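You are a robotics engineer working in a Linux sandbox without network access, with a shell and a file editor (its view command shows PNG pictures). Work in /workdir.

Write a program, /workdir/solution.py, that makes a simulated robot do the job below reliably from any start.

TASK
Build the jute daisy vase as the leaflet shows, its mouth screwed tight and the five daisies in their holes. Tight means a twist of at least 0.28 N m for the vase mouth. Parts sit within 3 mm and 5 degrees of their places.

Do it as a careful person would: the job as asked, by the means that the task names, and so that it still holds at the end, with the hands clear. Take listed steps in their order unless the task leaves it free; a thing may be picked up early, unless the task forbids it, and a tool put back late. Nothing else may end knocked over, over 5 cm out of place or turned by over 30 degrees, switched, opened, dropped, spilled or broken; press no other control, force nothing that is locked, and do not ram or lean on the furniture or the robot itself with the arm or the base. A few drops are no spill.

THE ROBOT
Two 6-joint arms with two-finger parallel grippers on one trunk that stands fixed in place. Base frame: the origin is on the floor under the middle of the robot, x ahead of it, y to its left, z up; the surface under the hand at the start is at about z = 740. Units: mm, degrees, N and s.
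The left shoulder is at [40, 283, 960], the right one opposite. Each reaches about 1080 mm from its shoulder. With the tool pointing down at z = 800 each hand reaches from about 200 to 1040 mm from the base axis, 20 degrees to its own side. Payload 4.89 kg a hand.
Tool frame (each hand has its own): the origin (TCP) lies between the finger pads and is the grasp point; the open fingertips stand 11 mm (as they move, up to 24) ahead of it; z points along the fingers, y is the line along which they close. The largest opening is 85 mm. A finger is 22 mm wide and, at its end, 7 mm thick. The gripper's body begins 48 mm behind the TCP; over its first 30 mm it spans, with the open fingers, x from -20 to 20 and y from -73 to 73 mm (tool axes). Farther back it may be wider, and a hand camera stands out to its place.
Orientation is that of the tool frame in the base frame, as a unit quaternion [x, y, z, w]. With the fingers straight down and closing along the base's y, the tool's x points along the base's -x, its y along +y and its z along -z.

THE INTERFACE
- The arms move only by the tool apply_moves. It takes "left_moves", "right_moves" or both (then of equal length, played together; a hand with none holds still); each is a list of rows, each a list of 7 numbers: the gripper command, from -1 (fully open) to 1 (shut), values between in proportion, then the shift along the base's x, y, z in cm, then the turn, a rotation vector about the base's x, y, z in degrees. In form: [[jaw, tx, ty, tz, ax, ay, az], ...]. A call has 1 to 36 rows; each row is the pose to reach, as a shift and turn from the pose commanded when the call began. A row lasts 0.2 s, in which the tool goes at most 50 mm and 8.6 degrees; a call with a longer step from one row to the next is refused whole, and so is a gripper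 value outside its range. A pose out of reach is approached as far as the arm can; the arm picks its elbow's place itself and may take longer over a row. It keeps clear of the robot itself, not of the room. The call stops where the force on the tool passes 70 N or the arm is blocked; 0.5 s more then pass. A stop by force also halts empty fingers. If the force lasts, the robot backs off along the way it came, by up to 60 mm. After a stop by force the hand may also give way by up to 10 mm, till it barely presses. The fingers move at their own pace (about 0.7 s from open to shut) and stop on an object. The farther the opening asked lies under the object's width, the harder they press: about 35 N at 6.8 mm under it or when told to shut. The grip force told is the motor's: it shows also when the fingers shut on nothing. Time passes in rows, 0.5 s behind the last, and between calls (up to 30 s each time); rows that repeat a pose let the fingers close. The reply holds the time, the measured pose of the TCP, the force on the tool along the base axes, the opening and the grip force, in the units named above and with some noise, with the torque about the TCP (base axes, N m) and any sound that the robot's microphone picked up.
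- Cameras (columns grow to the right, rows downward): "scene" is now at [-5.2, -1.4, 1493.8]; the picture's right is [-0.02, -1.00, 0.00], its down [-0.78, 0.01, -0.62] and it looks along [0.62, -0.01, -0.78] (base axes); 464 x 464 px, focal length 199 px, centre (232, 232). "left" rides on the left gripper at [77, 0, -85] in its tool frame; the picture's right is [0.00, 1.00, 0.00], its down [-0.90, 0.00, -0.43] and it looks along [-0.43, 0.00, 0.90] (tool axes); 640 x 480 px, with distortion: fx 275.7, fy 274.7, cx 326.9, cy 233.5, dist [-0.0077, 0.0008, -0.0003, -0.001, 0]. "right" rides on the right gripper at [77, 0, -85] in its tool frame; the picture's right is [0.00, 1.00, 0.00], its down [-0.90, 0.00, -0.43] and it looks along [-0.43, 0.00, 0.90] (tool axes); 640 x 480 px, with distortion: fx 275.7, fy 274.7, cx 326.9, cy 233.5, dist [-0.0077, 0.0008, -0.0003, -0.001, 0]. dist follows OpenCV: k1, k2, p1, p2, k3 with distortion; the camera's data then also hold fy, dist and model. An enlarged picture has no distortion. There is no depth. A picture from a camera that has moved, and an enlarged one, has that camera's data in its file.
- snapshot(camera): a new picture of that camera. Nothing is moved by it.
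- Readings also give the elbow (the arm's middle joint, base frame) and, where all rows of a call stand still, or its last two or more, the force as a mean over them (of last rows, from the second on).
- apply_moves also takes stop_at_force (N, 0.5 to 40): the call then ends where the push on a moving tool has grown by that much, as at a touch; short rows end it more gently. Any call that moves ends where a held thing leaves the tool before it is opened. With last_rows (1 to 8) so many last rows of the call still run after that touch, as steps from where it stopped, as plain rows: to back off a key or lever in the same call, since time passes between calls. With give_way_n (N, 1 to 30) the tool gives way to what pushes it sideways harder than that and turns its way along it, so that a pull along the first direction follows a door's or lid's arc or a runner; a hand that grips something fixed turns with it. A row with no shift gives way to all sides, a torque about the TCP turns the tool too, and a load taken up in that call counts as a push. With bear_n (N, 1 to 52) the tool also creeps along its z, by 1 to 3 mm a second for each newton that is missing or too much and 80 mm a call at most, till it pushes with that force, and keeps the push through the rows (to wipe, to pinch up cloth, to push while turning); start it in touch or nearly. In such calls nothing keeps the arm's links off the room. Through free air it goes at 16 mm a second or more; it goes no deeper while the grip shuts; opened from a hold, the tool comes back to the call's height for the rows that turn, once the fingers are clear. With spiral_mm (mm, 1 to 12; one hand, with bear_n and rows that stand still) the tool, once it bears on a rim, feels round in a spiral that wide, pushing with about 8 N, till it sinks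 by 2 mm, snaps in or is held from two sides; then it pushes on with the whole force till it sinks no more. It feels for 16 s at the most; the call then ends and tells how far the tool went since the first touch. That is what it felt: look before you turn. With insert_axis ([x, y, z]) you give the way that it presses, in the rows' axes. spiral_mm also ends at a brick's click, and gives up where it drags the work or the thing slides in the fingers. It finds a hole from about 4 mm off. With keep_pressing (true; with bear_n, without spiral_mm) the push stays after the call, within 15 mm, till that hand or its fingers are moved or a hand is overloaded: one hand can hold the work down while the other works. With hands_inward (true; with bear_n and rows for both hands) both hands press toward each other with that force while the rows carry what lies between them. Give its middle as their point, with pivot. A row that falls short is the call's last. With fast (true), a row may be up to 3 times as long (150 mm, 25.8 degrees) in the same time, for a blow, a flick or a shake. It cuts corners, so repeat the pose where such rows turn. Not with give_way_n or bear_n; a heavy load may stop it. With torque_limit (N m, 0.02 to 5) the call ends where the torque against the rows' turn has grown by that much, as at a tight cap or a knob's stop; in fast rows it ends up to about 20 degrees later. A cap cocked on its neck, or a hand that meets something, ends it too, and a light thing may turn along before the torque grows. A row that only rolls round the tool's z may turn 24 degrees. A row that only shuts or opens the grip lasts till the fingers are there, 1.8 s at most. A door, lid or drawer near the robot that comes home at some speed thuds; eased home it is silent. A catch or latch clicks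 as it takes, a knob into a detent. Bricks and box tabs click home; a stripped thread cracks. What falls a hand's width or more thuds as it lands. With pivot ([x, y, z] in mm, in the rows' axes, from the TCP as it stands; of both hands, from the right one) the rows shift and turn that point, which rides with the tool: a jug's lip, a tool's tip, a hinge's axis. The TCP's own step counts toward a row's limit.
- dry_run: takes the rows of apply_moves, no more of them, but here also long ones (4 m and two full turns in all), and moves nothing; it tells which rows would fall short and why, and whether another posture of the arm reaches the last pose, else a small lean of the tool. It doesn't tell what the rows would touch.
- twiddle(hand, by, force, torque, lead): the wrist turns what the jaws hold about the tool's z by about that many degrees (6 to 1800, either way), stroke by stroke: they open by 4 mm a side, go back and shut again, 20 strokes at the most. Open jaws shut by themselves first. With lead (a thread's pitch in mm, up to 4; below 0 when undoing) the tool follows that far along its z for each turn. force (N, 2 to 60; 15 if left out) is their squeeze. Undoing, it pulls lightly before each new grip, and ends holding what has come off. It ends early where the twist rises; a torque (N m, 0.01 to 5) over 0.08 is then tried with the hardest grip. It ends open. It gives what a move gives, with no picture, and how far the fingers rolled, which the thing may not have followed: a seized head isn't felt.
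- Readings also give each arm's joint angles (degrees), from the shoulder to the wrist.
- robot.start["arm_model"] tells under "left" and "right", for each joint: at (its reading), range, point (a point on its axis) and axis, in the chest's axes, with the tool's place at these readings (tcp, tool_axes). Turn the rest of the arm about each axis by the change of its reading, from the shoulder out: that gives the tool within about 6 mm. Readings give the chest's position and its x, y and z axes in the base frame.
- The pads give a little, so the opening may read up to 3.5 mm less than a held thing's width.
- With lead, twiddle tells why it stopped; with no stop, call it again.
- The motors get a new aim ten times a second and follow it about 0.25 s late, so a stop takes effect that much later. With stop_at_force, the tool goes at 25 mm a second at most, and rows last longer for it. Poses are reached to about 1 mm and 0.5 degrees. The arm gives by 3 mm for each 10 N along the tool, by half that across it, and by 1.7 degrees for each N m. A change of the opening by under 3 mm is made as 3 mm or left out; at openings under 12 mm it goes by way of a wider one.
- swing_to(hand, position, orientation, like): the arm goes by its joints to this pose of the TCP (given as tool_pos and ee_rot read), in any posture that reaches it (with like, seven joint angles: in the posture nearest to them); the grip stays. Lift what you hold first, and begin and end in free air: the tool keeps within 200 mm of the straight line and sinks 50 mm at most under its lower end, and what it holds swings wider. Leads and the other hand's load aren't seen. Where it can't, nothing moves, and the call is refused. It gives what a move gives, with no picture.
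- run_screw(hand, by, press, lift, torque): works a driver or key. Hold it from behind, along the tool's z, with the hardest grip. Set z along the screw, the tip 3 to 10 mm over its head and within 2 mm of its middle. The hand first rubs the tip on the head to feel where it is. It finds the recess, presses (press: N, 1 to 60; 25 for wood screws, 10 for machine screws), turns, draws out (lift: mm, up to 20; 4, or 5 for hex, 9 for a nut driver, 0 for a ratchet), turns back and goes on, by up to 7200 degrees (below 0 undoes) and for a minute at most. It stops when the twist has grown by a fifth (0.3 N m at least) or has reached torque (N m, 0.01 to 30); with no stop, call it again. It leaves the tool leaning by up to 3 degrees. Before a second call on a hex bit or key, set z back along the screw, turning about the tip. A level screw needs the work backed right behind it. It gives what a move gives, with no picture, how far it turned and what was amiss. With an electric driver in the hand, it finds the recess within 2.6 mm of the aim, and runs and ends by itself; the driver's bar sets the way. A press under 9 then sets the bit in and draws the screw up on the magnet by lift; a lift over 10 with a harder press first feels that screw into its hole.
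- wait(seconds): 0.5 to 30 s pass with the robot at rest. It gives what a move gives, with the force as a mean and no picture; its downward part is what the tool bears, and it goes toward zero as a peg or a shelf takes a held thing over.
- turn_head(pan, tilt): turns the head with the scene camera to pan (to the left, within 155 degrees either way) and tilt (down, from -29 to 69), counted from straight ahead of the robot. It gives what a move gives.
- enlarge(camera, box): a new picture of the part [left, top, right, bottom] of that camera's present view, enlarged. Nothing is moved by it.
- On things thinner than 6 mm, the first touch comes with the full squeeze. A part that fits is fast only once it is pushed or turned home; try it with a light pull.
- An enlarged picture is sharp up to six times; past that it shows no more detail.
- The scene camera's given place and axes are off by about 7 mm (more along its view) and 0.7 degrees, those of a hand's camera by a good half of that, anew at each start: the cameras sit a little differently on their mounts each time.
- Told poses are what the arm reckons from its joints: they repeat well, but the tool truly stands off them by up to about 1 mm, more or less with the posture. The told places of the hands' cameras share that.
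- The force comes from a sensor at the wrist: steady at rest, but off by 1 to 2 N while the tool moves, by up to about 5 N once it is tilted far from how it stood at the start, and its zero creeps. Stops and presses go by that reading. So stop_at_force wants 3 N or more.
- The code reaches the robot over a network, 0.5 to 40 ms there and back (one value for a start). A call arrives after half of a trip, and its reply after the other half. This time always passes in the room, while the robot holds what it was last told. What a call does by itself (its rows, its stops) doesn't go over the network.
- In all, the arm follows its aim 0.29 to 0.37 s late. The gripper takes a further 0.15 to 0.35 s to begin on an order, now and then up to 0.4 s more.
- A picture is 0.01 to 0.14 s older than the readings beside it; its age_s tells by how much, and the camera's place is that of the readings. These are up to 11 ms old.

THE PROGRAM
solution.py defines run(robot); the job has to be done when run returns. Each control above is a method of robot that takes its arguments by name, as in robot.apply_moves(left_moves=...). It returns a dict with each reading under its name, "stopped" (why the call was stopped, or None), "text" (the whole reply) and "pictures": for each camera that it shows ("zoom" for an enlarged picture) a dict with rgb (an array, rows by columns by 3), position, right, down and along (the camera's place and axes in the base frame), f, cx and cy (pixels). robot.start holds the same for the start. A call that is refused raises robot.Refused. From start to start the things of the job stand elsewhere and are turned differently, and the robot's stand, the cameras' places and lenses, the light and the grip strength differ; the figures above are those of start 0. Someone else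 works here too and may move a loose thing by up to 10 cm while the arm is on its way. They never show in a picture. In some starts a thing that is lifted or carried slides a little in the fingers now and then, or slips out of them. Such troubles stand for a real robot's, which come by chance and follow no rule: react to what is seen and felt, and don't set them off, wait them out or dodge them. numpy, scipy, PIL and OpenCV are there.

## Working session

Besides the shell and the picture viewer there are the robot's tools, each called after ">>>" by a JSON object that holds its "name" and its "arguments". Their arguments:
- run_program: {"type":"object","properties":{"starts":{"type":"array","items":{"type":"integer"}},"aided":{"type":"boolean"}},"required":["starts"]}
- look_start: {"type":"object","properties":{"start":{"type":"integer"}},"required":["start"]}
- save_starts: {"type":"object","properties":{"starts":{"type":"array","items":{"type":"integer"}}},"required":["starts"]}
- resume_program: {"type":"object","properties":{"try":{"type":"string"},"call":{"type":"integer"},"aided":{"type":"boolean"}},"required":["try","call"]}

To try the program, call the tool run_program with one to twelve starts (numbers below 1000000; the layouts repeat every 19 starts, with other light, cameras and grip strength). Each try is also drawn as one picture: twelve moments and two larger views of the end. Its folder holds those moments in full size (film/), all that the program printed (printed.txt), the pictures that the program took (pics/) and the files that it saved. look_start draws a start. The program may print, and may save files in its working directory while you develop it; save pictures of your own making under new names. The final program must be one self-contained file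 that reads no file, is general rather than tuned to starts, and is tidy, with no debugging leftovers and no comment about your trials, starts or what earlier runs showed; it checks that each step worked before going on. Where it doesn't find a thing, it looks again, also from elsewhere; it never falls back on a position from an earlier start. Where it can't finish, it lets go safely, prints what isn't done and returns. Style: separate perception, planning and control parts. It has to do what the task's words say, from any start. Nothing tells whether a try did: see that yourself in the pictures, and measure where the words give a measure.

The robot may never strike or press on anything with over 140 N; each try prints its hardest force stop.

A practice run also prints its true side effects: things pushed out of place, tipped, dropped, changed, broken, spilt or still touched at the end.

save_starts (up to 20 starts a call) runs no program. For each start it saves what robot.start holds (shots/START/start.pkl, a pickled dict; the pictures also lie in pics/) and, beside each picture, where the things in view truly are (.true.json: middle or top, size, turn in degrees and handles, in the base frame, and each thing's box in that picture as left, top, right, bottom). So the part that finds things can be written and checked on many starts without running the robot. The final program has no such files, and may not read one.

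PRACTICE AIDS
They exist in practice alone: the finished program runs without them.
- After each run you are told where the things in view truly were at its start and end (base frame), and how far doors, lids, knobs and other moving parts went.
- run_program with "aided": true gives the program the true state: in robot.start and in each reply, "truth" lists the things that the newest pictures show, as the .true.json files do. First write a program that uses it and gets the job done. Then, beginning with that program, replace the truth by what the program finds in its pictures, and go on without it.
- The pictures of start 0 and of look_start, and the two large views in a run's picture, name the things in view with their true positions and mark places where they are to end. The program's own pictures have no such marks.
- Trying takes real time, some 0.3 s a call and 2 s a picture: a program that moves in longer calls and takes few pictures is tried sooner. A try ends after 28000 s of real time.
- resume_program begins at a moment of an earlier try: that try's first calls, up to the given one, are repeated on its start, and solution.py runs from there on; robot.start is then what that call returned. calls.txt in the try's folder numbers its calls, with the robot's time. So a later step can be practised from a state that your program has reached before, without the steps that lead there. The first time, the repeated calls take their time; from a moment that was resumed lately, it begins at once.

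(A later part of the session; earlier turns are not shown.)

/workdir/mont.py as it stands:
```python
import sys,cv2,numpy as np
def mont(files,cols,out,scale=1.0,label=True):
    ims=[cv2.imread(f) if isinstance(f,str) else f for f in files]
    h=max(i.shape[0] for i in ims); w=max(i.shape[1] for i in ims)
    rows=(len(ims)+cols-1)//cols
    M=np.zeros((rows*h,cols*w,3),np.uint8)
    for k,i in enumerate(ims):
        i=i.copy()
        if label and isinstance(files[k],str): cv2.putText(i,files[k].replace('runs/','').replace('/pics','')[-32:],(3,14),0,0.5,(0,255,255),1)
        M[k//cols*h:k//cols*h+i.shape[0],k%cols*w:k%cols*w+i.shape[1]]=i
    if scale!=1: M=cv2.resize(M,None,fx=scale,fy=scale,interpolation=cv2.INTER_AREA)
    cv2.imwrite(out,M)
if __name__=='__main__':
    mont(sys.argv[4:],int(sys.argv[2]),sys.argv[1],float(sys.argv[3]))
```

>>> {"name": "run_program", "arguments": {"starts": [301,308,311,312,313,314,315,316,317,318,319,320], "aided": true}}

```text
start 301: the program ran to its end; ended at 765 s after 449 calls; force stops 0; side effects: none; picture: runs/045_start301/film.png
truly, at the start (base frame, mm): green wound ring middle [677.0, 307.0, 758.0], turned 123.0 degrees; cream wound ring middle [679.0, 92.0, 758.0], turned -102.0 degrees; red wound ring middle [585.0, 275.0, 758.0], turned -90.0 degrees; beige wound ring middle [665.0, 205.0, 758.0], turned -90.0 degrees; purple wound ring middle [530.0, 123.0, 758.0], turned 110.0 degrees; five-hole stem block middle [569.0, -175.0, 762.0], turned 84.0 degrees; short twine daisy middle [734.0, -285.0, 754.0], turned 147.0 degrees; short twine daisy middle [734.0, -20.0, 754.0], turned 60.0 degrees; middling twine daisy middle [667.0, -74.0, 758.0], turned 134.0 degrees; middling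 twine daisy middle [662.0, -336.0, 753.0], turned 45.0 degrees; tall twine daisy middle [740.0, -128.0, 757.0], turned -159.0 degrees; vase mouth middle [551.0, -89.0, 764.0], turned -176.0 degrees; vase foot middle [625.0, 5.0, 812.0], turned -90.0 degrees; project board middle [625.0, 5.0, 756.0], turned -90.0 degrees; vase leaflet middle [909.0, 93.0, 873.0], turned -96.0 degrees
truly, at the end (base frame, mm): green wound ring middle [625.0, 6.0, 774.0], turned 88.0 degrees; cream wound ring middle [625.0, 6.0, 793.0], turned -117.0 degrees; red wound ring middle [625.0, 6.0, 812.0], turned -123.0 degrees; beige wound ring middle [625.0, 5.0, 831.0], turned -122.0 degrees; purple wound ring middle [625.0, 5.0, 850.0], turned 89.0 degrees; five-hole stem block middle [625.0, 4.0, 889.0], turned 90.0 degrees; short twine daisy middle [625.0, 24.0, 908.0], turned 5.0 degrees; short twine daisy middle [626.0, -14.0, 908.0], turned 158.0 degrees; middling twine daisy middle [608.0, 3.0, 919.0], turned -89.0 degrees; tall twine daisy middle [626.0, 5.0, 931.0], turned 120.0 degrees; vase mouth middle [625.0, 5.0, 875.0], turned 123.0 degrees
[204] The mouth is tight: it bore 1.04 N m.
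[330] middling white daisy: it slipped out of the fingers; looking again.
[448] The vase is built.

start 308: the program ran to its end; ended at 789 s after 449 calls; force stops 0; side effects: none; picture: runs/045_start308/film.png
truly, at the start (base frame, mm): green wound ring middle [660.0, 381.0, 758.0], turned -33.0 degrees; cream wound ring middle [720.0, 201.0, 758.0], turned 122.0 degrees; red wound ring middle [547.0, 319.0, 758.0], turned -69.0 degrees; beige wound ring middle [665.0, 305.0, 758.0], turned -90.0 degrees; purple wound ring middle [538.0, 172.0, 758.0], turned -121.0 degrees; five-hole stem block middle [617.0, -251.0, 757.0], turned -102.0 degrees; short twine daisy middle [737.0, -193.0, 754.0], turned 127.0 degrees; short twine daisy middle [771.0, 221.0, 768.0], turned -101.0 degrees; middling twine daisy middle [698.0, -280.0, 749.0], turned -85.0 degrees; tall twine daisy middle [623.0, -18.0, 761.0], turned 19.0 degrees; vase mouth middle [555.0, 1.0, 764.0], turned 115.0 degrees; vase foot middle [625.0, 105.0, 812.0], turned -90.0 degrees; project board middle [625.0, 105.0, 756.0], turned -90.0 degrees
truly, at the end (base frame, mm): green wound ring middle [625.0, 106.0, 774.0], turned -56.0 degrees; cream wound ring middle [626.0, 105.0, 793.0], turned 103.0 degrees; red wound ring middle [625.0, 106.0, 812.0], turned -99.0 degrees; beige wound ring middle [625.0, 105.0, 831.0], turned -124.0 degrees; purple wound ring middle [625.0, 105.0, 850.0], turned -138.0 degrees; five-hole stem block middle [625.0, 104.0, 889.0], turned -90.0 degrees; short twine daisy middle [625.0, 86.0, 908.0], turned 98.0 degrees; short twine daisy middle [624.0, 123.0, 908.0], turned -11.0 degrees; middling twine daisy middle [606.0,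 106.0, 919.0], turned -58.0 degrees; middling twine daisy middle [645.0, 106.0, 919.0], turned -10.0 degrees; tall twine daisy middle [624.0, 104.0, 931.0], turned -133.0 degrees; vase mouth middle [625.0, 105.0, 875.0], turned 54.0 degrees
[30] green ring: it has been moved; looking again.
[247] The mouth is tight: it bore 0.86 N m.
[448] The vase is built.

start 311: the program ran to its end; ended at 726 s after 451 calls; force stops 0; side effects: none; picture: runs/045_start311/film.png
truly, at the start (base frame, mm): green wound ring middle [678.0, 147.0, 758.0], turned 21.0 degrees; cream wound ring middle [756.0, 94.0, 758.0], turned -4.0 degrees; red wound ring middle [734.0, 319.0, 758.0], turned -132.0 degrees; beige wound ring middle [789.0, 184.0, 758.0], turned -172.0 degrees; purple wound ring middle [632.0, 64.0, 758.0], turned 2.0 degrees; five-hole stem block middle [641.0, -215.0, 762.0], turned 116.0 degrees; short twine daisy middle [837.0, -407.0, 768.0], turned -25.0 degrees; short twine daisy middle [825.0, 35.0, 755.0], turned -121.0 degrees; middling twine daisy middle [811.0, -95.0, 758.0], turned 162.0 degrees; middling twine daisy middle [845.0, -275.0, 753.0], turned 37.0 degrees; tall twine daisy middle [755.0, -212.0, 774.0], turned -107.0 degrees; vase mouth middle [642.0, -113.0, 764.0], turned -113.0 degrees; vase foot middle [725.0, 5.0, 812.0], turned -90.0 degrees; project board middle [725.0, 5.0, 756.0], turned -90.0 degrees
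truly, at the end (base frame, mm): green wound ring middle [725.0, 6.0, 774.0], turned 9.0 degrees; cream wound ring middle [725.0, 6.0, 793.0], turned -23.0 degrees; red wound ring middle [726.0, 6.0, 812.0], turned -163.0 degrees; beige wound ring middle [726.0, 5.0, 831.0], turned 158.0 degrees; purple wound ring middle [725.0, 6.0, 850.0], turned -21.0 degrees; five-hole stem block middle [725.0, 4.0, 889.0], turned 90.0 degrees; short twine daisy middle [726.0, -14.0, 908.0], turned 72.0 degrees; short twine daisy middle [725.0, 24.0, 908.0], turned 115.0 degrees; middling twine daisy middle [705.0, 6.0, 919.0], turned 135.0 degrees; middling twine daisy middle [746.0, 4.0, 919.0], turned 162.0 degrees; tall twine daisy middle [724.0, 6.0, 931.0], turned 168.0 degrees; vase mouth middle [725.0, 5.0, 875.0], turned -174.0 degrees
[55] cream ring: it has been moved; looking again.
[238] The mouth is tight: it bore 1.08 N m.
[450] The vase is built.

start 312: the program ran to its end; ended at 986 s after 593 calls; force stops 0; side effects: none; picture: runs/045_start312/film.png
truly, at the start (base frame, mm): green wound ring middle [667.0, 287.0, 758.0], turned -69.0 degrees; cream wound ring middle [814.0, 211.0, 758.0], turned -135.0 degrees; red wound ring middle [786.0, 423.0, 758.0], turned 171.0 degrees; beige wound ring middle [866.0, 303.0, 758.0], turned -19.0 degrees; purple wound ring middle [736.0, 213.0, 758.0], turned -90.0 degrees; five-hole stem block middle [658.0, -141.0, 760.0], turned 164.0 degrees; short twine daisy middle [832.0, -308.0, 768.0], turned 30.0 degrees; short twine daisy middle [923.0, -29.0, 749.0], turned 153.0 degrees; middling twine daisy middle [784.0, -94.0, 758.0], turned 8.0 degrees; middling twine daisy middle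 [781.0, -211.0, 756.0], turned 154.0 degrees; tall twine daisy middle [886.0, 91.0, 757.0], turned -76.0 degrees; vase mouth middle [740.0, -2.0, 764.0], turned -63.0 degrees; vase foot middle [775.0, 105.0, 812.0], turned -90.0 degrees
truly, at the end (base frame, mm): green wound ring middle [775.0, 105.0, 774.0], turned -80.0 degrees; cream wound ring middle [776.0, 105.0, 793.0], turned -151.0 degrees; red wound ring middle [775.0, 105.0, 812.0], turned 133.0 degrees; beige wound ring middle [775.0, 106.0, 831.0], turned -42.0 degrees; purple wound ring middle [775.0, 106.0, 850.0], turned -115.0 degrees; five-hole stem block middle [774.0, 105.0, 889.0], turned -179.0 degrees; short twine daisy middle [774.0, 85.0, 908.0], turned 40.0 degrees; short twine daisy middle [773.0, 124.0, 908.0], turned -33.0 degrees; middling twine daisy middle [753.0, 103.0, 919.0], turned -12.0 degrees; middling twine daisy middle [795.0, 107.0, 919.0], turned 166.0 degrees; tall twine daisy middle [773.0, 107.0, 931.0], turned 171.0 degrees; vase mouth middle [775.0, 105.0, 875.0], turned -124.0 degrees
[223] The mouth is tight: it bore 0.85 N m.
[277] short red daisy: it slipped out of the fingers; looking again.
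[448] middling white daisy: it slipped out of the fingers; looking again.
[592] The vase is built.

start 313: the program ran to its end; ended at 792 s after 458 calls; force stops 0; side effects: none; picture: runs/045_start313/film.png
truly, at the start (base frame, mm): green wound ring middle [620.0, 245.0, 758.0], turned -90.0 degrees; cream wound ring middle [743.0, 167.0, 758.0], turned -30.0 degrees; red wound ring middle [678.0, 347.0, 758.0], turned -159.0 degrees; beige wound ring middle [715.0, 255.0, 758.0], turned -90.0 degrees; purple wound ring middle [579.0, 40.0, 758.0], turned -111.0 degrees; five-hole stem block middle [554.0, -159.0, 759.0], turned 103.0 degrees; short twine daisy middle [785.0, -211.0, 764.0], turned -114.0 degrees; short twine daisy middle [760.0, 56.0, 764.0], turned 179.0 degrees; middling twine daisy middle [703.0, -137.0, 758.0], turned -4.0 degrees; middling twine daisy middle [664.0, -206.0, 758.0], turned 76.0 degrees; tall twine daisy middle [780.0, -36.0, 761.0], turned 178.0 degrees; vase mouth middle [575.0, -47.0, 764.0], turned -134.0 degrees; vase foot middle [675.0, 55.0, 812.0], turned -90.0 degrees; project board middle [675.0, 55.0, 756.0], turned -90.0 degrees
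truly, at the end (base frame, mm): green wound ring middle [675.0, 55.0, 774.0], turned -110.0 degrees; cream wound ring middle [675.0, 55.0, 793.0], turned -45.0 degrees; red wound ring middle [674.0, 55.0, 812.0], turned 164.0 degrees; beige wound ring middle [674.0, 55.0, 831.0], turned -117.0 degrees; purple wound ring middle [675.0, 55.0, 850.0], turned -117.0 degrees; five-hole stem block middle [675.0, 55.0, 889.0], turned 90.0 degrees; short twine daisy middle [675.0, 36.0, 908.0], turned 148.0 degrees; short twine daisy middle [676.0, 73.0, 908.0], turned -2.0 degrees; middling twine daisy middle [655.0, 56.0, 919.0], turned 123.0 degrees; middling twine daisy middle [696.0, 56.0, 919.0], turned 167.0 degrees; tall twine daisy middle [675.0, 53.0, 931.0], turned -19.0 degrees; vase mouth middle [675.0, 55.0, 875.0], turned 154.0 degrees
[214] The mouth is tight: it bore 0.95 N m.
[224] stem block: it has been moved; looking again.
[457] The vase is built.

start 314: the program ran to its end; ended at 857 s after 505 calls; force stops 0; side effects: none; picture: runs/045_start314/film.png
truly, at the start (base frame, mm): green wound ring middle [727.0, 379.0, 758.0], turned -177.0 degrees; cream wound ring middle [790.0, 163.0, 758.0], turned 44.0 degrees; red wound ring middle [800.0, 332.0, 758.0], turned 86.0 degrees; beige wound ring middle [787.0, 251.0, 758.0], turned -63.0 degrees; purple wound ring middle [640.0, 219.0, 758.0], turned -34.0 degrees; five-hole stem block middle [637.0, 100.0, 762.0], turned -7.0 degrees; short twine daisy middle [878.0, -289.0, 768.0], turned 151.0 degrees; short twine daisy middle [852.0, 55.0, 749.0], turned -52.0 degrees; middling twine daisy middle [837.0, -35.0, 754.0], turned -20.0 degrees; middling twine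 daisy middle [823.0, -200.0, 758.0], turned 173.0 degrees; tall twine daisy middle [831.0, -131.0, 757.0], turned 32.0 degrees; vase mouth middle [675.0, -60.0, 764.0], turned -90.0 degrees; vase foot middle [725.0, 55.0, 812.0], turned -90.0 degrees; project board middle [725.0, 55.0, 756.0], turned -90.0 degrees
truly, at the end (base frame, mm): green wound ring middle [725.0, 55.0, 774.0], turned 152.0 degrees; cream wound ring middle [725.0, 55.0, 793.0], turned 26.0 degrees; red wound ring middle [726.0, 55.0, 812.0], turned 67.0 degrees; beige wound ring middle [725.0, 55.0, 831.0], turned -90.0 degrees; purple wound ring middle [725.0, 55.0, 850.0], turned -60.0 degrees; five-hole stem block middle [725.0, 54.0, 889.0], turned 1.0 degrees; short twine daisy middle [724.0, 34.0, 908.0], turned -36.0 degrees; short twine daisy middle [724.0, 74.0, 908.0], turned -56.0 degrees; middling twine daisy middle [746.0, 53.0, 919.0], turned 166.0 degrees; middling twine daisy middle [707.0, 55.0, 919.0], turned 113.0 degrees; tall twine daisy middle [725.0, 56.0, 931.0], turned 168.0 degrees; vase mouth middle [725.0, 55.0, 875.0], turned -151.0 degrees
[80] red ring: it has been moved; looking again.
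[232] The mouth is tight: it bore 0.98 N m.
[247] stem block: it slipped out of the fingers; looking again.
[504] The vase is built.

start 315: the program ran to its end; ended at 6 s after 6 calls; force stops 0; side effects: none; picture: runs/045_start315/film.png
truly, at the start (base frame, mm): green wound ring middle [533.0, 236.0, 758.0], turned 87.0 degrees; cream wound ring middle [714.0, 156.0, 758.0], turned 47.0 degrees; red wound ring middle [652.0, 360.0, 758.0], turned -133.0 degrees; beige wound ring middle [665.0, 255.0, 758.0], turned -90.0 degrees; purple wound ring middle [575.0, 165.0, 758.0], turned -90.0 degrees; five-hole stem block middle [572.0, -195.0, 762.0], turned -111.0 degrees; short twine daisy middle [524.0, -202.0, 756.0], turned -162.0 degrees; short twine daisy middle [731.0, 228.0, 764.0], turned -156.0 degrees; middling twine daisy middle [636.0, -21.0, 758.0], turned -97.0 degrees; middling twine daisy middle [672.0, -302.0, 749.0], turned 98.0 degrees; tall twine daisy middle [728.0, -54.0, 761.0], turned -176.0 degrees; vase mouth middle [523.0, -70.0, 764.0], turned 73.0 degrees; vase foot middle [625.0, 55.0, 812.0], turned -90.0 degrees; project board middle [625.0, 55.0, 756.0], turned -90.0 degrees
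truly, at the end (base frame, mm): green wound ring middle [533.0, 236.0, 758.0], turned 87.0 degrees; cream wound ring middle [714.0, 156.0, 758.0], turned 47.0 degrees; red wound ring middle [652.0, 360.0, 758.0], turned -133.0 degrees; beige wound ring middle [665.0, 255.0, 758.0], turned -90.0 degrees; purple wound ring middle [575.0, 165.0, 758.0], turned -90.0 degrees; five-hole stem block middle [572.0, -195.0, 762.0], turned -111.0 degrees; short twine daisy middle [524.0, -202.0, 756.0], turned -162.0 degrees; short twine daisy middle [731.0, 228.0, 764.0], turned -156.0 degrees; middling twine daisy middle [636.0, -21.0, 758.0], turned -97.0 degrees; middling twine daisy middle [672.0, -302.0, 749.0], turned 98.0 degrees; tall twine daisy middle [728.0, -54.0, 761.0], turned -176.0 degrees; vase mouth middle [523.0, -70.0, 764.0], turned 73.0 degrees
[6] Stopped, as the board is not in sight. Not built in: green ring, cream ring, red ring, beige ring, purple ring, vase mouth, stem block, short red daisy, short red daisy, middling white daisy, middling white daisy, tall pink daisy.

start 316: the program ran to its end; ended at 800 s after 476 calls; force stops 0; side effects: none; picture: runs/045_start316/film.png
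truly, at the start (base frame, mm): green wound ring middle [639.0, 297.0, 758.0], turned -55.0 degrees; cream wound ring middle [728.0, 212.0, 758.0], turned 23.0 degrees; red wound ring middle [798.0, 358.0, 758.0], turned -48.0 degrees; beige wound ring middle [814.0, 248.0, 758.0], turned 14.0 degrees; purple wound ring middle [626.0, 112.0, 758.0], turned 114.0 degrees; five-hole stem block middle [606.0, -130.0, 760.0], turned 55.0 degrees; short twine daisy middle [724.0, -170.0, 764.0], turned -82.0 degrees; short twine daisy middle [757.0, 4.0, 764.0], turned -177.0 degrees; middling twine daisy middle [840.0, 55.0, 753.0], turned 44.0 degrees; middling twine daisy middle [836.0, -151.0, 753.0], turned 126.0 degrees; tall twine daisy middle [763.0, -74.0, 775.0], turned -79.0 degrees; vase mouth middle [746.0, -243.0, 760.0], turned -62.0 degrees; vase foot middle [725.0, 105.0, 812.0], turned -90.0 degrees; project board middle [725.0, 105.0, 756.0], turned -90.0 degrees
truly, at the end (base frame, mm): green wound ring middle [725.0, 105.0, 774.0], turned -79.0 degrees; cream wound ring middle [725.0, 105.0, 793.0], turned 8.0 degrees; red wound ring middle [725.0, 104.0, 812.0], turned -75.0 degrees; beige wound ring middle [725.0, 105.0, 831.0], turned -9.0 degrees; purple wound ring middle [725.0, 106.0, 850.0], turned 97.0 degrees; five-hole stem block middle [725.0, 106.0, 889.0], turned -2.0 degrees; short twine daisy middle [726.0, 86.0, 908.0], turned -18.0 degrees; short twine daisy middle [727.0, 125.0, 908.0], turned 55.0 degrees; middling twine daisy middle [707.0, 108.0, 919.0], turned 136.0 degrees; middling twine daisy middle [746.0, 107.0, 919.0], turned -167.0 degrees; tall twine daisy middle [725.0, 107.0, 931.0], turned -169.0 degrees;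 vase mouth middle [725.0, 105.0, 875.0], turned -104.0 degrees
[222] The mouth is tight: it bore 0.91 N m.
[405] tall pink daisy: it slipped out of the fingers; looking again.
[475] The vase is built.

start 317: the program ran to its end; ended at 742 s after 438 calls; force stops 0; side effects: none; picture: runs/045_start317/film.png
truly, at the start (base frame, mm): green wound ring middle [741.0, 506.0, 754.0], turned 124.0 degrees; cream wound ring middle [825.0, 265.0, 758.0], turned -90.0 degrees; red wound ring middle [824.0, 439.0, 758.0], turned -73.0 degrees; beige wound ring middle [835.0, 356.0, 758.0], turned -7.0 degrees; purple wound ring middle [690.0, 250.0, 758.0], turned -39.0 degrees; five-hole stem block middle [774.0, -151.0, 762.0], turned -77.0 degrees; short twine daisy middle [686.0, 145.0, 764.0], turned -65.0 degrees; short twine daisy middle [882.0, 39.0, 764.0], turned -66.0 degrees; middling twine daisy middle [790.0, 5.0, 758.0], turned -171.0 degrees; middling twine daisy middle [843.0, -238.0, 749.0], turned -100.0 degrees; tall twine daisy middle [901.0, 203.0, 757.0], turned -152.0 degrees; vase mouth middle [653.0, 49.0, 761.0], turned -102.0 degrees
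truly, at the end (base frame, mm): green wound ring middle [775.0, 155.0, 774.0], turned 80.0 degrees; cream wound ring middle [775.0, 156.0, 793.0], turned -109.0 degrees; red wound ring middle [775.0, 156.0, 812.0], turned -102.0 degrees; beige wound ring middle [775.0, 156.0, 831.0], turned -39.0 degrees; purple wound ring middle [775.0, 154.0, 850.0], turned -60.0 degrees; five-hole stem block middle [775.0, 155.0, 889.0], turned -89.0 degrees; short twine daisy middle [776.0, 135.0, 908.0], turned -19.0 degrees; short twine daisy middle [774.0, 173.0, 908.0], turned 1.0 degrees; middling twine daisy middle [754.0, 156.0, 919.0], turned 46.0 degrees; middling twine daisy middle [793.0, 154.0, 919.0], turned 176.0 degrees; tall twine daisy middle [775.0, 154.0, 931.0], turned 111.0 degrees; vase mouth middle [775.0, 155.0, 875.0], turned -153.0 degrees
[206] The mouth is tight: it bore 0.98 N m.
[437] The vase is built.

start 318: the program ran to its end; ended at 622 s after 401 calls; force stops 0; side effects: none; picture: runs/045_start318/film.png
truly, at the start (base frame, mm): green wound ring middle [681.0, 135.0, 758.0], turned -155.0 degrees; cream wound ring middle [819.0, 86.0, 758.0], turned -101.0 degrees; red wound ring middle [694.0, 255.0, 758.0], turned 145.0 degrees; beige wound ring middle [825.0, -16.0, 758.0], turned 8.0 degrees; purple wound ring middle [801.0, 258.0, 758.0], turned -23.0 degrees; five-hole stem block middle [629.0, -146.0, 762.0], turned -115.0 degrees; short twine daisy middle [725.0, -350.0, 763.0], turned -147.0 degrees; short twine daisy middle [779.0, -149.0, 780.0], turned -90.0 degrees; middling twine daisy middle [723.0, -140.0, 758.0], turned -39.0 degrees; middling twine daisy middle [830.0, -379.0, 753.0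], turned -13.0 degrees; tall twine daisy middle [779.0, -245.0, 803.0], turned -90.0 degrees; vase mouth middle [635.0, -34.0, 764.0], turned -84.0 degrees; vase foot middle [725.0, -45.0, 812.0], turned -90.0 degrees; project board middle [725.0, -45.0, 756.0], turned -90.0 degrees
truly, at the end (base frame, mm): green wound ring middle [725.0, -44.0, 774.0], turned -167.0 degrees; cream wound ring middle [726.0, -44.0, 793.0], turned -116.0 degrees; red wound ring middle [725.0, -45.0, 812.0], turned 116.0 degrees; beige wound ring middle [725.0, -45.0, 831.0], turned -2.0 degrees; purple wound ring middle [725.0, -45.0, 850.0], turned -56.0 degrees; five-hole stem block middle [725.0, -44.0, 889.0], turned -90.0 degrees; short twine daisy middle [726.0, -63.0, 908.0], turned 175.0 degrees; short twine daisy middle [725.0, -25.0, 908.0], turned 170.0 degrees; middling twine daisy middle [746.0, -43.0, 919.0], turned -170.0 degrees; middling twine daisy middle [707.0, -42.0, 919.0], turned 136.0 degrees; tall twine daisy middle [725.0, -44.0, 931.0], turned -40.0 degrees; vase mouth middle [725.0, -45.0, 875.0], turned -154.0 degrees
[204] The mouth is tight: it bore 1.02 N m.
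[400] The vase is built.

start 319: the program ran to its end; ended at 614 s after 389 calls; force stops 0; side effects: none; picture: runs/045_start319/film.png
truly, at the start (base frame, mm): green wound ring middle [616.0, 108.0, 758.0], turned 1.0 degrees; cream wound ring middle [824.0, 82.0, 758.0], turned 15.0 degrees; red wound ring middle [604.0, 293.0, 756.0], turned 91.0 degrees; beige wound ring middle [765.0, 255.0, 758.0], turned -90.0 degrees; purple wound ring middle [792.0, 326.0, 758.0], turned -124.0 degrees; five-hole stem block middle [661.0, -192.0, 762.0], turned 93.0 degrees; short twine daisy middle [706.0, -288.0, 753.0], turned -6.0 degrees; short twine daisy middle [780.0, -50.0, 779.0], turned -90.0 degrees; middling twine daisy middle [833.0, -61.0, 753.0], turned 136.0 degrees; middling twine daisy middle [783.0, -285.0, 753.0], turned -53.0 degrees; tall twine daisy middle [751.0, -157.0, 774.0], turned -116.0 degrees; vase mouth middle [682.0, -42.0, 764.0], turned 169.0 degrees; vase foot middle [725.0, 55.0, 812.0], turned -90.0 degrees
truly, at the end (base frame, mm): green wound ring middle [724.0, 55.0, 774.0], turned -12.0 degrees; cream wound ring middle [726.0, 54.0, 793.0], turned 10.0 degrees; red wound ring middle [726.0, 55.0, 812.0], turned 66.0 degrees; beige wound ring middle [726.0, 55.0, 831.0], turned -115.0 degrees; purple wound ring middle [726.0, 55.0, 850.0], turned -152.0 degrees; five-hole stem block middle [725.0, 55.0, 889.0], turned 92.0 degrees; short twine daisy middle [726.0, 35.0, 908.0], turned -52.0 degrees; short twine daisy middle [725.0, 73.0, 908.0], turned -18.0 degrees; middling twine daisy middle [707.0, 56.0, 919.0], turned 167.0 degrees; middling twine daisy middle [745.0, 57.0, 919.0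], turned -178.0 degrees; tall twine daisy middle [725.0, 54.0, 931.0], turned 170.0 degrees; vase mouth middle [725.0, 55.0, 875.0], turned 115.0 degrees
[196] The mouth is tight: it bore 0.76 N m.
[388] The vase is built.

start 320: the program ran to its end; ended at 715 s after 438 calls; force stops 0; side effects: none; picture: runs/045_start320/film.png
truly, at the start (base frame, mm): green wound ring middle [677.0, 307.0, 758.0], turned 123.0 degrees; cream wound ring middle [679.0, 92.0, 758.0], turned -102.0 degrees; red wound ring middle [585.0, 275.0, 758.0], turned -90.0 degrees; beige wound ring middle [665.0, 205.0, 758.0], turned -90.0 degrees; purple wound ring middle [530.0, 123.0, 758.0], turned 110.0 degrees; five-hole stem block middle [569.0, -175.0, 762.0], turned 84.0 degrees; short twine daisy middle [734.0, -285.0, 754.0], turned 147.0 degrees; short twine daisy middle [734.0, -20.0, 754.0], turned 60.0 degrees; middling twine daisy middle [667.0, -74.0, 758.0], turned 134.0 degrees; middling twine daisy middle [661.0, -336.0, 753.0], turned 45.0 degrees; tall twine daisy middle [740.0, -129.0, 757.0], turned -159.0 degrees; vase mouth middle [551.0, -89.0, 764.0], turned -176.0 degrees; vase foot middle [625.0, 5.0, 812.0], turned -90.0 degrees; project board middle [625.0, 5.0, 756.0], turned -90.0 degrees
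truly, at the end (base frame, mm): green wound ring middle [625.0, 5.0, 774.0], turned 92.0 degrees; cream wound ring middle [625.0, 6.0, 793.0], turned -114.0 degrees; red wound ring middle [625.0, 6.0, 812.0], turned -115.0 degrees; beige wound ring middle [624.0, 6.0, 831.0], turned -119.0 degrees; purple wound ring middle [625.0, 5.0, 850.0], turned 93.0 degrees; five-hole stem block middle [624.0, 5.0, 889.0], turned 90.0 degrees; short twine daisy middle [623.0, -14.0, 908.0], turned 6.0 degrees; short twine daisy middle [625.0, 24.0, 908.0], turned 29.0 degrees; middling twine daisy middle [605.0, 3.0, 919.0], turned 120.0 degrees; middling twine daisy middle [645.0, 4.0, 919.0], turned 165.0 degrees; tall twine daisy middle [625.0, 6.0, 931.0], turned 138.0 degrees; vase mouth middle [625.0, 5.0, 875.0], turned 122.0 degrees
[30] green ring: it has been moved; looking again.
[234] The mouth is tight: it bore 0.93 N m.
[437] The vase is built.
```

```bash
cd /workdir && ls runs/045_start315 runs/045_start315/pics && cat runs/045_start315/calls.txt && cat src/34_fixtures.py src/30_views.py
```

```text
runs/045_start315:
calls.txt
film
film.png
log.txt
pics
printed.txt
solution.py

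runs/045_start315/pics:
000_left.json
000_left.png
000_right.json
000_right.png
000_scene.json
000_scene.png
002_scene.json
002_scene.png
006_zoom.json
006_zoom.png
007_zoom.json
007_zoom.png
1 1.1 s turn_head
2 1.1 s snapshot
3 3.6 s apply_moves
4 6.3 s apply_moves
5 6.3 s enlarge
6 6.5 s enlarge
# ======================================================================================
# Perception: the board, the vase's foot and the leaflet
# ======================================================================================

def blueness(view, low, high):
    smooth = cv2.GaussianBlur(view.rgb, (0, 0), 0.8) + 4
    return np.clip(np.log(smooth[..., 2] / smooth[..., 0]), low, high) / (high - low) - low / (high - low)


def best_match(views, images, around, reach, yaws, patches, step):
    """The level pose near a point where weighted patches (box, weight) gather most of the images."""
    best, best_score = None, -np.inf
    span = np.max([np.abs([box.low, box.high]) for box, _ in patches], (0, 1))[:2]
    cells = plane_grid(np.zeros(3), np.ceil(span / step) * step, step)
    inside = [box.distance(cells) <= 0 for box, _ in patches]
    kernel = sum(mask * weight / mask.sum() for mask, (_, weight) in zip(inside, patches)).astype(np.float32)
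    for yaw in yaws:
        points = Pose(around, turn(Z, yaw))(plane_grid(np.zeros(3), span + reach + step, step))
        scores = cv2.matchTemplate(seen_mean(views, images, points).astype(np.float32), kernel, cv2.TM_CCORR)
        row, col = np.unravel_index(np.argmax(scores), scores.shape)
        if scores[row, col] > best_score:
            best_score = scores[row, col]
            best = Pose(points[row + kernel.shape[0] // 2, col + kernel.shape[1] // 2], turn(Z, yaw))
    return best, best_score


def board_outline(eye):
    """The edges of the board's top that stand clear against the table."""
    corners = np.array([[x, y, 0] for x, y in ((-1, -1), (1, -1), (1, 1), (-1, 1))]) * BOARD.high
    return np.vstack([line_edge(a, b, unit(a + b), np.array([0.5, 0, -0.5]), int(norm(b - a) / 11))
                      for a, b in zip(corners, np.roll(corners, 1, 0)) if (eye - a) @ (a + b) < 0])


def find_board(views, around, reach, yaws):
    grown = Box(np.subtract(BOARD.low, 25), np.add(BOARD.high, 25))
    pose, score = best_match(views, [blueness(view, -0.15, 0.25) for view in views], at_height(around, BOARD_Z),
                             reach, yaws, [(BOARD, 4.0), (grown, -4.0)], 4.0)
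    return pose if score > 0.3 else None


def fit_board(views, start):
    return fit_pose(views, board_outline, start, [6, 6, 0, 0, 0, 2], (10, 6, 4, 2, 1.5))[0]


def measure_blue(camera, views, board):
    points = board(plane_grid(np.zeros(3), (100, 320), 5.0))
    colours = np.vstack([view.sample(view.rgb, points)[view.sees(points)] for view in views])
    camera.blue = np.median(np.log(colours + 4), 0)


def find_leaflet(views, board):
    """The leaflet's lower edge, where its white face begins behind the wood of the table."""
    half = LEAFLET.high[1]
    patches = [(Box((2, -half, -1), (12, half, 1)), 1.0), (Box((-14, -half, -1), (-2, half, 1)), -1.0),
               (Box((2, half + 5, -1), (12, half + 35, 1)), -0.15),
               (Box((2, -half - 35, -1), (12, -half - 5, 1)), -0.15)]
    levels = [view.camera.blue[2] - view.camera.blue[0] for view in views]
    images = [blueness(view, level - 0.75, level - 0.5) for view, level in zip(views, levels)]
    pose, score = best_match(views, images, at_height(board([230, 0, 0]), TABLE_Z), (105, 260),
                             np.arange(-24, 25, 1.0), patches, 3.0)
    if score < 0.3:
        return None
    lower_edge = line_edge([0, -half + 10, 0], [0, half - 10, 0], X, np.array([0, 0, 1.0]), 40)
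    return fit_pose(views, lambda eye: lower_edge, pose, [3, 0, 0, 0, 0, 1], (5, 3, 2))[0]


# ======================================================================================
# Perception: pictures and camera calibration
# ======================================================================================

MOUNT = Pose([76.5, 0, -84.3], frame([-np.sin(np.radians(25.55)), 0, np.cos(np.radians(25.55))], Y))
HAND_FOCAL, HAND_CENTRE, HAND_SIZE = 275.2, np.array([326.9, 233.5]), np.array([640, 480])


@dataclass(eq=False)
class Camera:
    """What is known of a camera: how it sits off its told place, and how it shows the board's blue."""
    name: str
    correction: Pose = Pose()
    blue: np.ndarray = None

    def tint(self, rgb, like=None):
        """Colours against the board's. A channel that is burnt out is taken to be as bright as suits the given tint."""
        level = np.log(rgb + 4) - self.blue
        if like is not None:
            balance = np.array([like[0], 0, like[1]])
            level = np.where(rgb > 248, (level - balance).max(-1, keepdims=True) + balance, level)
        return np.stack([level[..., 0] - level[..., 1], level[..., 2] - level[..., 1], level.mean(-1)], -1)


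class View:
    """An undistorted picture with the place it was taken from."""

    def __init__(self, picture, camera):
        self.rgb = np.ascontiguousarray(picture["rgb"], np.float32)
        self.told = Pose(picture["position"], frame(picture["along"], picture["right"]))
        self.f = float(picture["f"])
        self.centre = np.array([picture["cx"], picture["cy"]]) - 0.5
        self.camera = camera
        self.pose = self.told @ camera.correction
        self.valid = np.ones(self.rgb.shape[:2], np.float32)
        self.derived = {}

    def seen_from(self, pose):
        """The same picture, with the camera taken to be at the given pose."""
        other = copy(self)
        other.pose, other.valid = pose, self.valid.copy()
        return other

    def project(self, points):
        v = self.pose.local(points)
        return v[..., :2] / np.maximum(v[..., 2:], 1e-3) * self.f + self.centre

    def ray(self, pixels):
        v = (np.asarray(pixels, float) - self.centre) / self.f
        return unit(np.concatenate([v, np.ones_like(v[..., :1])], -1) @ self.pose.rot.T)

    def pixel_size(self, point):
        return self.pose.local(point)[..., 2] / self.f

    def hide(self, points):
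        """Marks the pixels that the hull of the given points covers as showing nothing."""
        points = points[self.pose.local(points)[:, 2] > 10]
        if len(points) > 2:
            cv2.fillConvexPoly(self.valid, cv2.convexHull(np.round(self.project(points)).astype(np.int32)), 0)

    def hide_hand(self, tool, gap):
        for box in finger_boxes(gap) + list(HAND_BOXES[:2] if self.camera.name != "scene" else HAND_BOXES):
            self.hide(tool(box.surface()))

    def read(self, image, pixels):
        """The values of an image of this view at the given pixels; zero outside."""
        flat = np.asarray(pixels, np.float32).reshape(-1, 2)
        padded = np.zeros((-(-len(flat) // 1024) * 1024, 2), np.float32)
        padded[:len(flat)] = flat
        values = cv2.remap(image, padded.reshape(-1, 1024, 2), None, cv2.INTER_LINEAR)
        return values.reshape(-1, *image.shape[2:])[:len(flat)].reshape(*pixels.shape[:-1], *image.shape[2:])

    def sample(self, image, points):
        return self.read(image, self.project(points))

    def sees(self, points):
        return self.sample(self.valid, points) > 0.99


def per_picture(make):
    """Keeps an image that is worked out of a view for as long as the picture itself."""
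    def kept(view, *args):
        if (make, args) not in view.derived:
            view.derived[make, args] = make(view, *args)
        return view.derived[make, args]

    return kept


def plane_grid(centre, reach, step):
    x, y = np.meshgrid(*(np.arange(-r, r + step / 2, step) for r in reach), indexing="ij")
    return np.dstack([x, y, np.zeros_like(x)]) + centre


def seen_mean(views, images, points, least=1):
    """The mean of the images at the given points, over the views that show them."""
    seen = [view.sees(points) for view in views]
    total = sum(view.sample(image, points) * shows for view, image, shows in zip(views, images, seen))
    return total / np.maximum(np.sum(seen, 0), least)


def matched_pixels(views, grid):
    """Pixel pairs that show the same spot, found in copies of the views laid flat on the grid."""
    flats = []
    for view in views:
        grey = cv2.GaussianBlur(np.log(view.sample(view.rgb, grid) + 20), (0, 0), 1.0)
        seen = cv2.erode(view.sees(grid).astype(np.uint8), np.ones((27, 27)), borderValue=0)
        flats.append((grey, seen))
    half, reach, pairs = 10, 24, []
    for (i, (a, seen_a)), (j, (b, seen_b)) in combinations(enumerate(flats), 2):
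        both = seen_a & seen_b
        both[:half + reach] = both[-half - reach:] = both[:, :half + reach] = both[:, -half - reach:] = 0
        corners = cv2.goodFeaturesToTrack(a.mean(2), 120, 0.002, 9, mask=both, blockSize=9)
        for col, row in np.zeros((0, 2), int) if corners is None else corners[:, 0].astype(int):
            wide = half + reach
            score = cv2.matchTemplate(b[row - wide:row + wide + 1, col - wide:col + wide + 1],
                                      a[row - half:row + half + 1, col - half:col + half + 1], cv2.TM_CCOEFF_NORMED)
            r, c = np.unravel_index(np.argmax(score), score.shape)
            if score[r, c] < 0.9 or not (0 < r < 2 * reach and 0 < c < 2 * reach):
                continue
            patch = score[r - 1:r + 2, c - 1:c + 2].astype(float)
            slope = np.array([patch[2, 1] - patch[0, 1], patch[1, 2] - patch[1, 0]]) / 2
            mixed = (patch[2, 2] + patch[0, 0] - patch[0, 2] - patch[2, 0]) / 4
            bend = -np.array([[np.diff(patch[:, 1], 2)[0], mixed], [mixed, np.diff(patch[1], 2)[0]]])
            if np.linalg.eigvalsh(bend)[0] < 0.004:
                continue
            shift = np.array([r, c]) - reach + np.linalg.solve(bend, slope)
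            there = grid[row, col] + np.append(shift, 0) * norm(grid[0, 1] - grid[0, 0])
            pairs.append((i, j, views[i].project(grid[row, col]), views[j].project(there)))
    return pairs


def calibrate(views, grid):
    """Finds how each hand's camera sits off its told place, such that matched rays meet."""
    cameras = list(dict.fromkeys(view.camera for view in views))
    first, second, pixels_a, pixels_b = (np.array(column) for column in zip(*matched_pixels(views, grid)))
    local = [np.array([views[k].ray(p) @ views[k].pose.rot for k, p in zip(index, pixels)])
             for index, pixels in ((first, pixels_a), (second, pixels_b))]

    def misses(v):
        mounts, slack = v[:6 * len(cameras)].reshape(-1, 6), v[6 * len(cameras):].reshape(-1, 6)
        poses = [view.told @ small_pose(mounts[cameras.index(view.camera)] + s) for view, s in zip(views, slack)]
        origins, rots = np.array([p.pos for p in poses]), np.array([p.rot for p in poses])
        across = unit(np.cross(np.einsum("nij,nj->ni", rots[first], local[0]),
                               np.einsum("nij,nj->ni", rots[second], local[1])))
        miss = np.sum((origins[first] - origins[second]) * across, 1) / 0.3
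        return np.concatenate([miss / (1 + miss ** 2 / 2) ** 0.45, (mounts / [4, 4, 4, 0.5, 0.5, 0.5]).ravel(),
                               (slack / [0.3, 0.3, 0.3, 0.05, 0.05, 0.05]).ravel()])

    fit = least_squares(misses, np.zeros(6 * (len(cameras) + len(views))), max_nfev=60)
    for camera, mount in zip(cameras, fit.x.reshape(-1, 6)):
        camera.correction = small_pose(mount)
```

View /workdir/runs/045_start315/film.png

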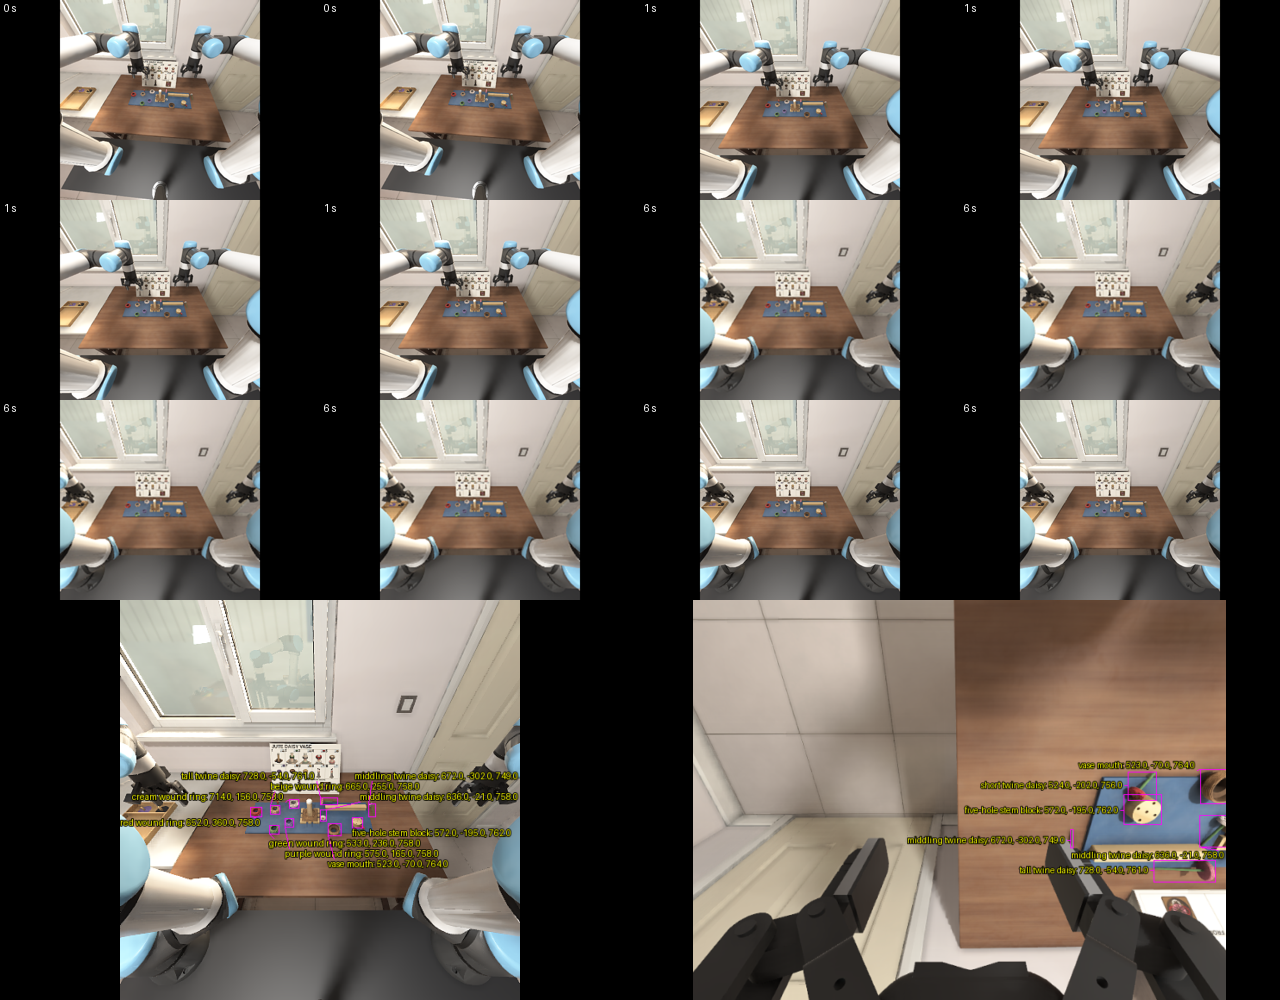

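```bash
cd /workdir && export OMP_NUM_THREADS=1 && cat src/60_control.py && cat runs/045_start315/pics/006_zoom.json && cat d.py && cat dev.py | head -50
```

```text
# ======================================================================================
# Control: the arms and the cameras
# ======================================================================================

STROKE_END = 162.0      # the wrist's roll, either way, while it screws
PROBE_SPOTS = ((0, 0), (2.2, 0), (-2.2, 0), (1.1, 1.9), (-1.1, -1.9), (-1.1, 1.9), (1.1, -1.9), (4.4, 0), (-4.4, 0))


class Trouble(Exception):
    """Something did not go as planned; the table has to be looked at again."""


class Unfinished(Exception):
    """The job can't be taken any further."""


def zoom_box(camera, focal, centre, size, points):
    """The part of a camera's picture that holds the points, at no more than sixfold enlargement."""
    local = camera.local(points)
    pixels = local[:, :2] / np.maximum(local[:, 2:], 20) * focal + centre
    low, high = np.clip([pixels.min(0) - 8, pixels.max(0) + 8], 0, size)
    half = size * np.clip(np.max((high - low) / size), 1 / 5.9, 1) / 2
    middle = np.clip((low + high) / 2, half, size - half)
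    return [int(round(v)) for v in (*(middle - half), *(middle + half))]


class Head:
    def __init__(self, robot):
        self.robot, self.camera = robot, Camera("scene")
        robot.turn_head(pan=0.0, tilt=45.0)
        picture = robot.snapshot(camera="scene")["pictures"]["scene"]
        self.whole = View(picture, self.camera)

    def look(self, points):
        whole, size = self.whole, np.array(self.whole.valid.shape[::-1])
        box = zoom_box(whole.told @ self.camera.correction, whole.f, whole.centre, size, points)
        return View(self.robot.enlarge(camera="scene", box=box)["pictures"]["zoom"], self.camera)


class Arm:
    def __init__(self, robot, side):
        self.robot, self.side = robot, side
        self.name = "left" if side == LEFT else "right"
        self.camera = Camera(self.name)
        self.asked_gap = MAX_GAP
        self.held = None        # the part in the fingers, in the tool frame
        self.read(robot.start)
        self.aim = self.pose.pos    # where the tool is reckoned to have been told to go

    def read(self, reply):
        def value(key):
            return np.array(reply[f"{self.name}_{key}"], float)

        self.pose = Pose(value("tool_pos"), Rotation.from_quat(value("ee_rot")).as_matrix())
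        self.force, self.torque = value("ft_force"), value("ft_torque")
        self.gap, self.squeeze = float(value("finger_gap")), float(value("grasp_force"))
        return reply

    @property
    def roll(self):
        return Posture(self.side, [self.pose]).roll[0]

    def send(self, poses, **options):
        """One call of rows. The reading scatters about the aim, so only a part of their difference is made up for."""
        jaw = float(np.clip(1 - 2 * self.asked_gap / MAX_GAP, -1, 1))
        rows = [[jaw, *((pose.pos - self.aim) / 10).tolist(), *rotation_vector(pose.rot @ self.pose.rot.T).tolist()]
                for pose in poses]
        stopped = self.read(self.robot.apply_moves(**{f"{self.name}_moves": rows}, **options))["stopped"]
        miss = self.pose.pos - poses[-1].pos
        self.aim = self.pose.pos - (0 if stopped or norm(miss) > 2 else 0.65 * miss)
        return stopped

    def still(self, count):
        return [Pose(self.aim, self.pose.rot)] * count

    def play(self, poses, **options):
        """Runs through the poses. Returns why it was stopped, or None."""
        alarms = 0
        while poses:
            stopped = self.send(poses[:36], **options)
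            alarm = bool(stopped) and "left the tool" in stopped and alarms < 4
            if alarm and self.held is not None:
                self.send(self.still(3))
            if self.held is not None and not self.grips():
                self.held = None
                raise Trouble("it slipped out of the fingers")
            if stopped and not alarm:
                return stopped
            alarms += alarm
            poses = rest_of(self.side, poses, self.pose) if alarm else poses[36:]
        return None

    def move(self, goal, shift=ROW_SHIFT):
        rows = glide(self.side, self.pose, goal, shift)
        return self.play(rows + rows[-1:])

    def feel(self, goal, force):
        """Goes slowly to the goal, and stops at a touch. Tells whether there was one."""
        return self.play(glide(self.side, self.pose, goal, 5.0), stop_at_force=force) is not None

    def creep(self, goal, force):
        """Like feel, but straight down onto the goal, and in short steps."""
        rise = max(self.pose.pos[2] - goal.pos[2], 0.1)
        heights = np.linspace(rise, 0, int(np.ceil(rise / 3)) + 1)[1:]
        return any(self.feel(goal.shifted(height * Z), force) for height in heights)

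    def probe(self, goal):
        """Creeps down onto the goal, and after a touch tries round about it. Returns the pose that it reached."""
        level = frame(Z, np.cross(goal.rot[:, 1], Z))
        for spot in PROBE_SPOTS:
            aim = goal.shifted(level[:, :2] @ spot)
            if any(spot):
                above = self.pose.pos[2] + 3.5
                self.play([Pose(at_height(pose.pos, above), goal.rot) for pose in (self.pose, self.pose, aim, aim)])
            if not self.creep(aim, 4.0):
                return aim
        return None

    def feel_round(self, force, width):
        """Presses the held part down lightly and moves it in a spiral till it finds its way in."""
        self.play(self.still(4), bear_n=force, spiral_mm=width, insert_axis=[0, 0, -1])

    def set_gap(self, gap):
        self.asked_gap = min(gap, MAX_GAP)
        for _ in range(5):
            before = self.gap
            stopped = self.send(self.still(2))
            if not stopped and (abs(self.gap - self.asked_gap) < 1 or abs(self.gap - before) < 0.5):
                return

    def grips(self):
        return self.squeeze > 0.7 and self.gap > 0.8

    def grip(self, width, under):
        """Shuts the fingers to so much under a width. Tells whether a thing of about that width is between them."""
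        self.set_gap(max(width - under, 0))
        return self.grips() and width - under < self.gap < width + 4

    def release(self, spare):
        """Opens the fingers to so much more than the held part's width."""
        width = 2 * self.held.kind.radius if self.held is not None and self.gap > 13 else self.gap
        self.held = None
        self.set_gap(max(width + spare, 13))

    def look(self, points=None):
        """A picture of the hand's camera, enlarged on the points or else on what the fingers leave free."""
        box = [70, 0, 582, 384]
        if points is not None:
            box = zoom_box(self.pose @ MOUNT @ self.camera.correction, HAND_FOCAL, HAND_CENTRE, HAND_SIZE, points)
        view = View(self.robot.enlarge(camera=self.name, box=box)["pictures"]["zoom"], self.camera)
        view.hide_hand(self.pose, self.gap)
        return view

    def screwed(self, degrees):
        return self.pose @ Pose(THREAD_PITCH * degrees / 360 * Z, turn(Z, degrees))

    def screw(self, degrees, pace, torque):
        """Turns clockwise along the thread, by pace a row. Tells whether the torque ended it."""
        angles = np.linspace(0, degrees, int(degrees / pace) + 2)[1:]
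        return self.send([self.screwed(angle) for angle in (*angles, degrees)], torque_limit=torque) is not None

    def wind_up(self, torque):
        """Screws on slowly till the wrist bears a torque at rest, or can't roll on. Returns the most that it bore."""
        most = 0.0
        for _ in range(25):
            if most >= torque or self.roll > STROKE_END - 35:
                break
            if self.screw(34, 1.0, torque):
                for _ in range(4):
                    self.send([self.screwed(0.75)] * 3)
                    most = max(most, abs(self.torque @ self.pose.axis))
                    if most >= torque:
                        break
        return most


{"position": [1.2, 0.1, 1503.4], "right": [0.0006, -1.0, 0.0001], "down": [-0.7066, -0.0005, -0.7076], "along": [0.7076, 0.0004, -0.7066], "f": 358.5, "cx": 232.9, "cy": 205.3, "age_s": 0.023}# dev helpers: load the dev build without running
import pickle,sys,glob,os,subprocess
src=''.join(open(f).read() for f in sorted(glob.glob('/workdir/src/*.py')))
exec(compile(src,'all','exec'))
_l=open('/workdir/exp/log.py').read()
exec(_l[_l.index('_KINDS ='):_l.index('_RESUME = None')])
np.set_printoptions(precision=2, suppress=True, linewidth=200)
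def load(f):
    a,r,t=pickle.load(open(f,'rb')); return _unpack(a),_unpack(r),t
def draw(view,parts,cols=((255,0,255),(0,255,255),(0,0,255),(0,255,0))):
    im=np.ascontiguousarray((view.rgb*(0.55+0.45*view.valid[...,None]))[...,::-1].astype(np.uint8))
    for p,c in zip(parts,list(cols)*9):
        e=outline_of(p.kind,p.pose.local(view.pose.pos))
        for q in view.project(p.pose(e[:,:3])): cv2.circle(im,tuple(int(v*16) for v in np.clip(q,-9e3,9e3)),16,c,-1,cv2.LINE_AA,4)
    return im
from mont import mont
unpack=_unpack
def state(f):
    w,side,cams=pickle.load(open(f,"rb")); return _unpack(w)
import json
def picture(f):
    j=json.load(open(f[:-4]+'.json')); j['rgb']=cv2.imread(f)[...,::-1]; return j
def cams(f):
    c=pickle.load(open(f,"rb"))[2]; return {k:Camera(k,_unpack(v[0]),v[1]) for k,v in c.items()}
import glob,pickle,json,sys,time,os
for _f in sorted(glob.glob('/workdir/src/*.py')): exec(compile(open(_f).read(),_f,'exec'))
from tools import load, rect
from mont import mont
STARTS=[0,1,2,3,4,5,6,7,8,12,14,15]
def survey(s,cal=True):
    d=f'/workdir/runs/011_start{s}'; F=sorted(glob.glob(d+'/pics/*zoom.png'))
    T=pickle.load(open(d+'/truth.pkl','rb'))
    corr=pickle.load(open(d+'/corr2.pkl','rb')) if cal else {'left':np.zeros(6),'right':np.zeros(6)}
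    C={h:Camera(h,small_pose(corr[h])) for h in corr}
    V=[View(load(f),C['left' if i<4 else 'right']) for i,f in enumerate(F[2:])]
    for v in V: v.hide_hand(v.told@MOUNT.inverse(),85)
    B=np.array([t for t in T if t['name'] in('vase foot','project board')][0]['centre']); B[2]=749
    return V,T,B,View(load(F[0]),Camera('scene'))
def bgr(a): return np.clip(a,0,255).astype(np.uint8)[...,::-1].copy()

np.set_printoptions(precision=2,suppress=True,linewidth=170)
def overlay(v,parts,centre=None,half=45,size=400):
    c=parts[0].pose.pos if centre is None else centre
    u=v.project(c); k=size/2/(half/v.pixel_size(c)); M=np.array([[k,0,size/2-k*u[0]],[0,k,size/2-k*u[1]]])
    im=cv2.warpAffine(bgr(v.rgb*(0.6+0.4*v.valid[...,None])),M,(size,size),flags=cv2.INTER_CUBIC)
    for p in parts:
        e=outline_of(p.kind,p.pose.local(v.pose.pos))
        for q in v.project(p.pose(e[:,:3]))*k+M[:,2]: cv2.circle(im,(int(q[0]*16),int(q[1]*16)),18,(0,255,255),-1,cv2.LINE_AA,4)
    return im
def grid(ims,cols,name='m1.png'):
    ims=list(ims)+[ims[0]*0]*(-len(ims)%cols)
    cv2.imwrite(name,np.vstack([np.hstack(ims[i:i+cols]) for i in range(0,len(ims),cols)]))
def kind_of(name):
    w=name.split()[0]
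    if 'ring' in name: return [k for k in RINGS if k.name.startswith(w)][0]
    return {'five-hole':BLOCK,'short':SHORT,'middling':MIDDLING,'tall':TALL}.get(w, MOUTH if 'mouth' in name else None)
def world_of(s,V):
    bp,br,lp,lr,c=pickle.load(open('/workdir/fix.pkl','rb'))[s]
    for v in V: v.camera.blue=c[v.camera.name]
    b=Pose(bp,br); return World(b,Part(POST,b.shifted(Z*POST_HEIGHT)),Pose(lp,lr))
ALL=[*ROUND_KINDS,SHORT,SHORT,MIDDLING,MIDDLING,TALL]
def middle(p): return p.pose((p.kind.top+p.kind.bottom)/2*Z)
```

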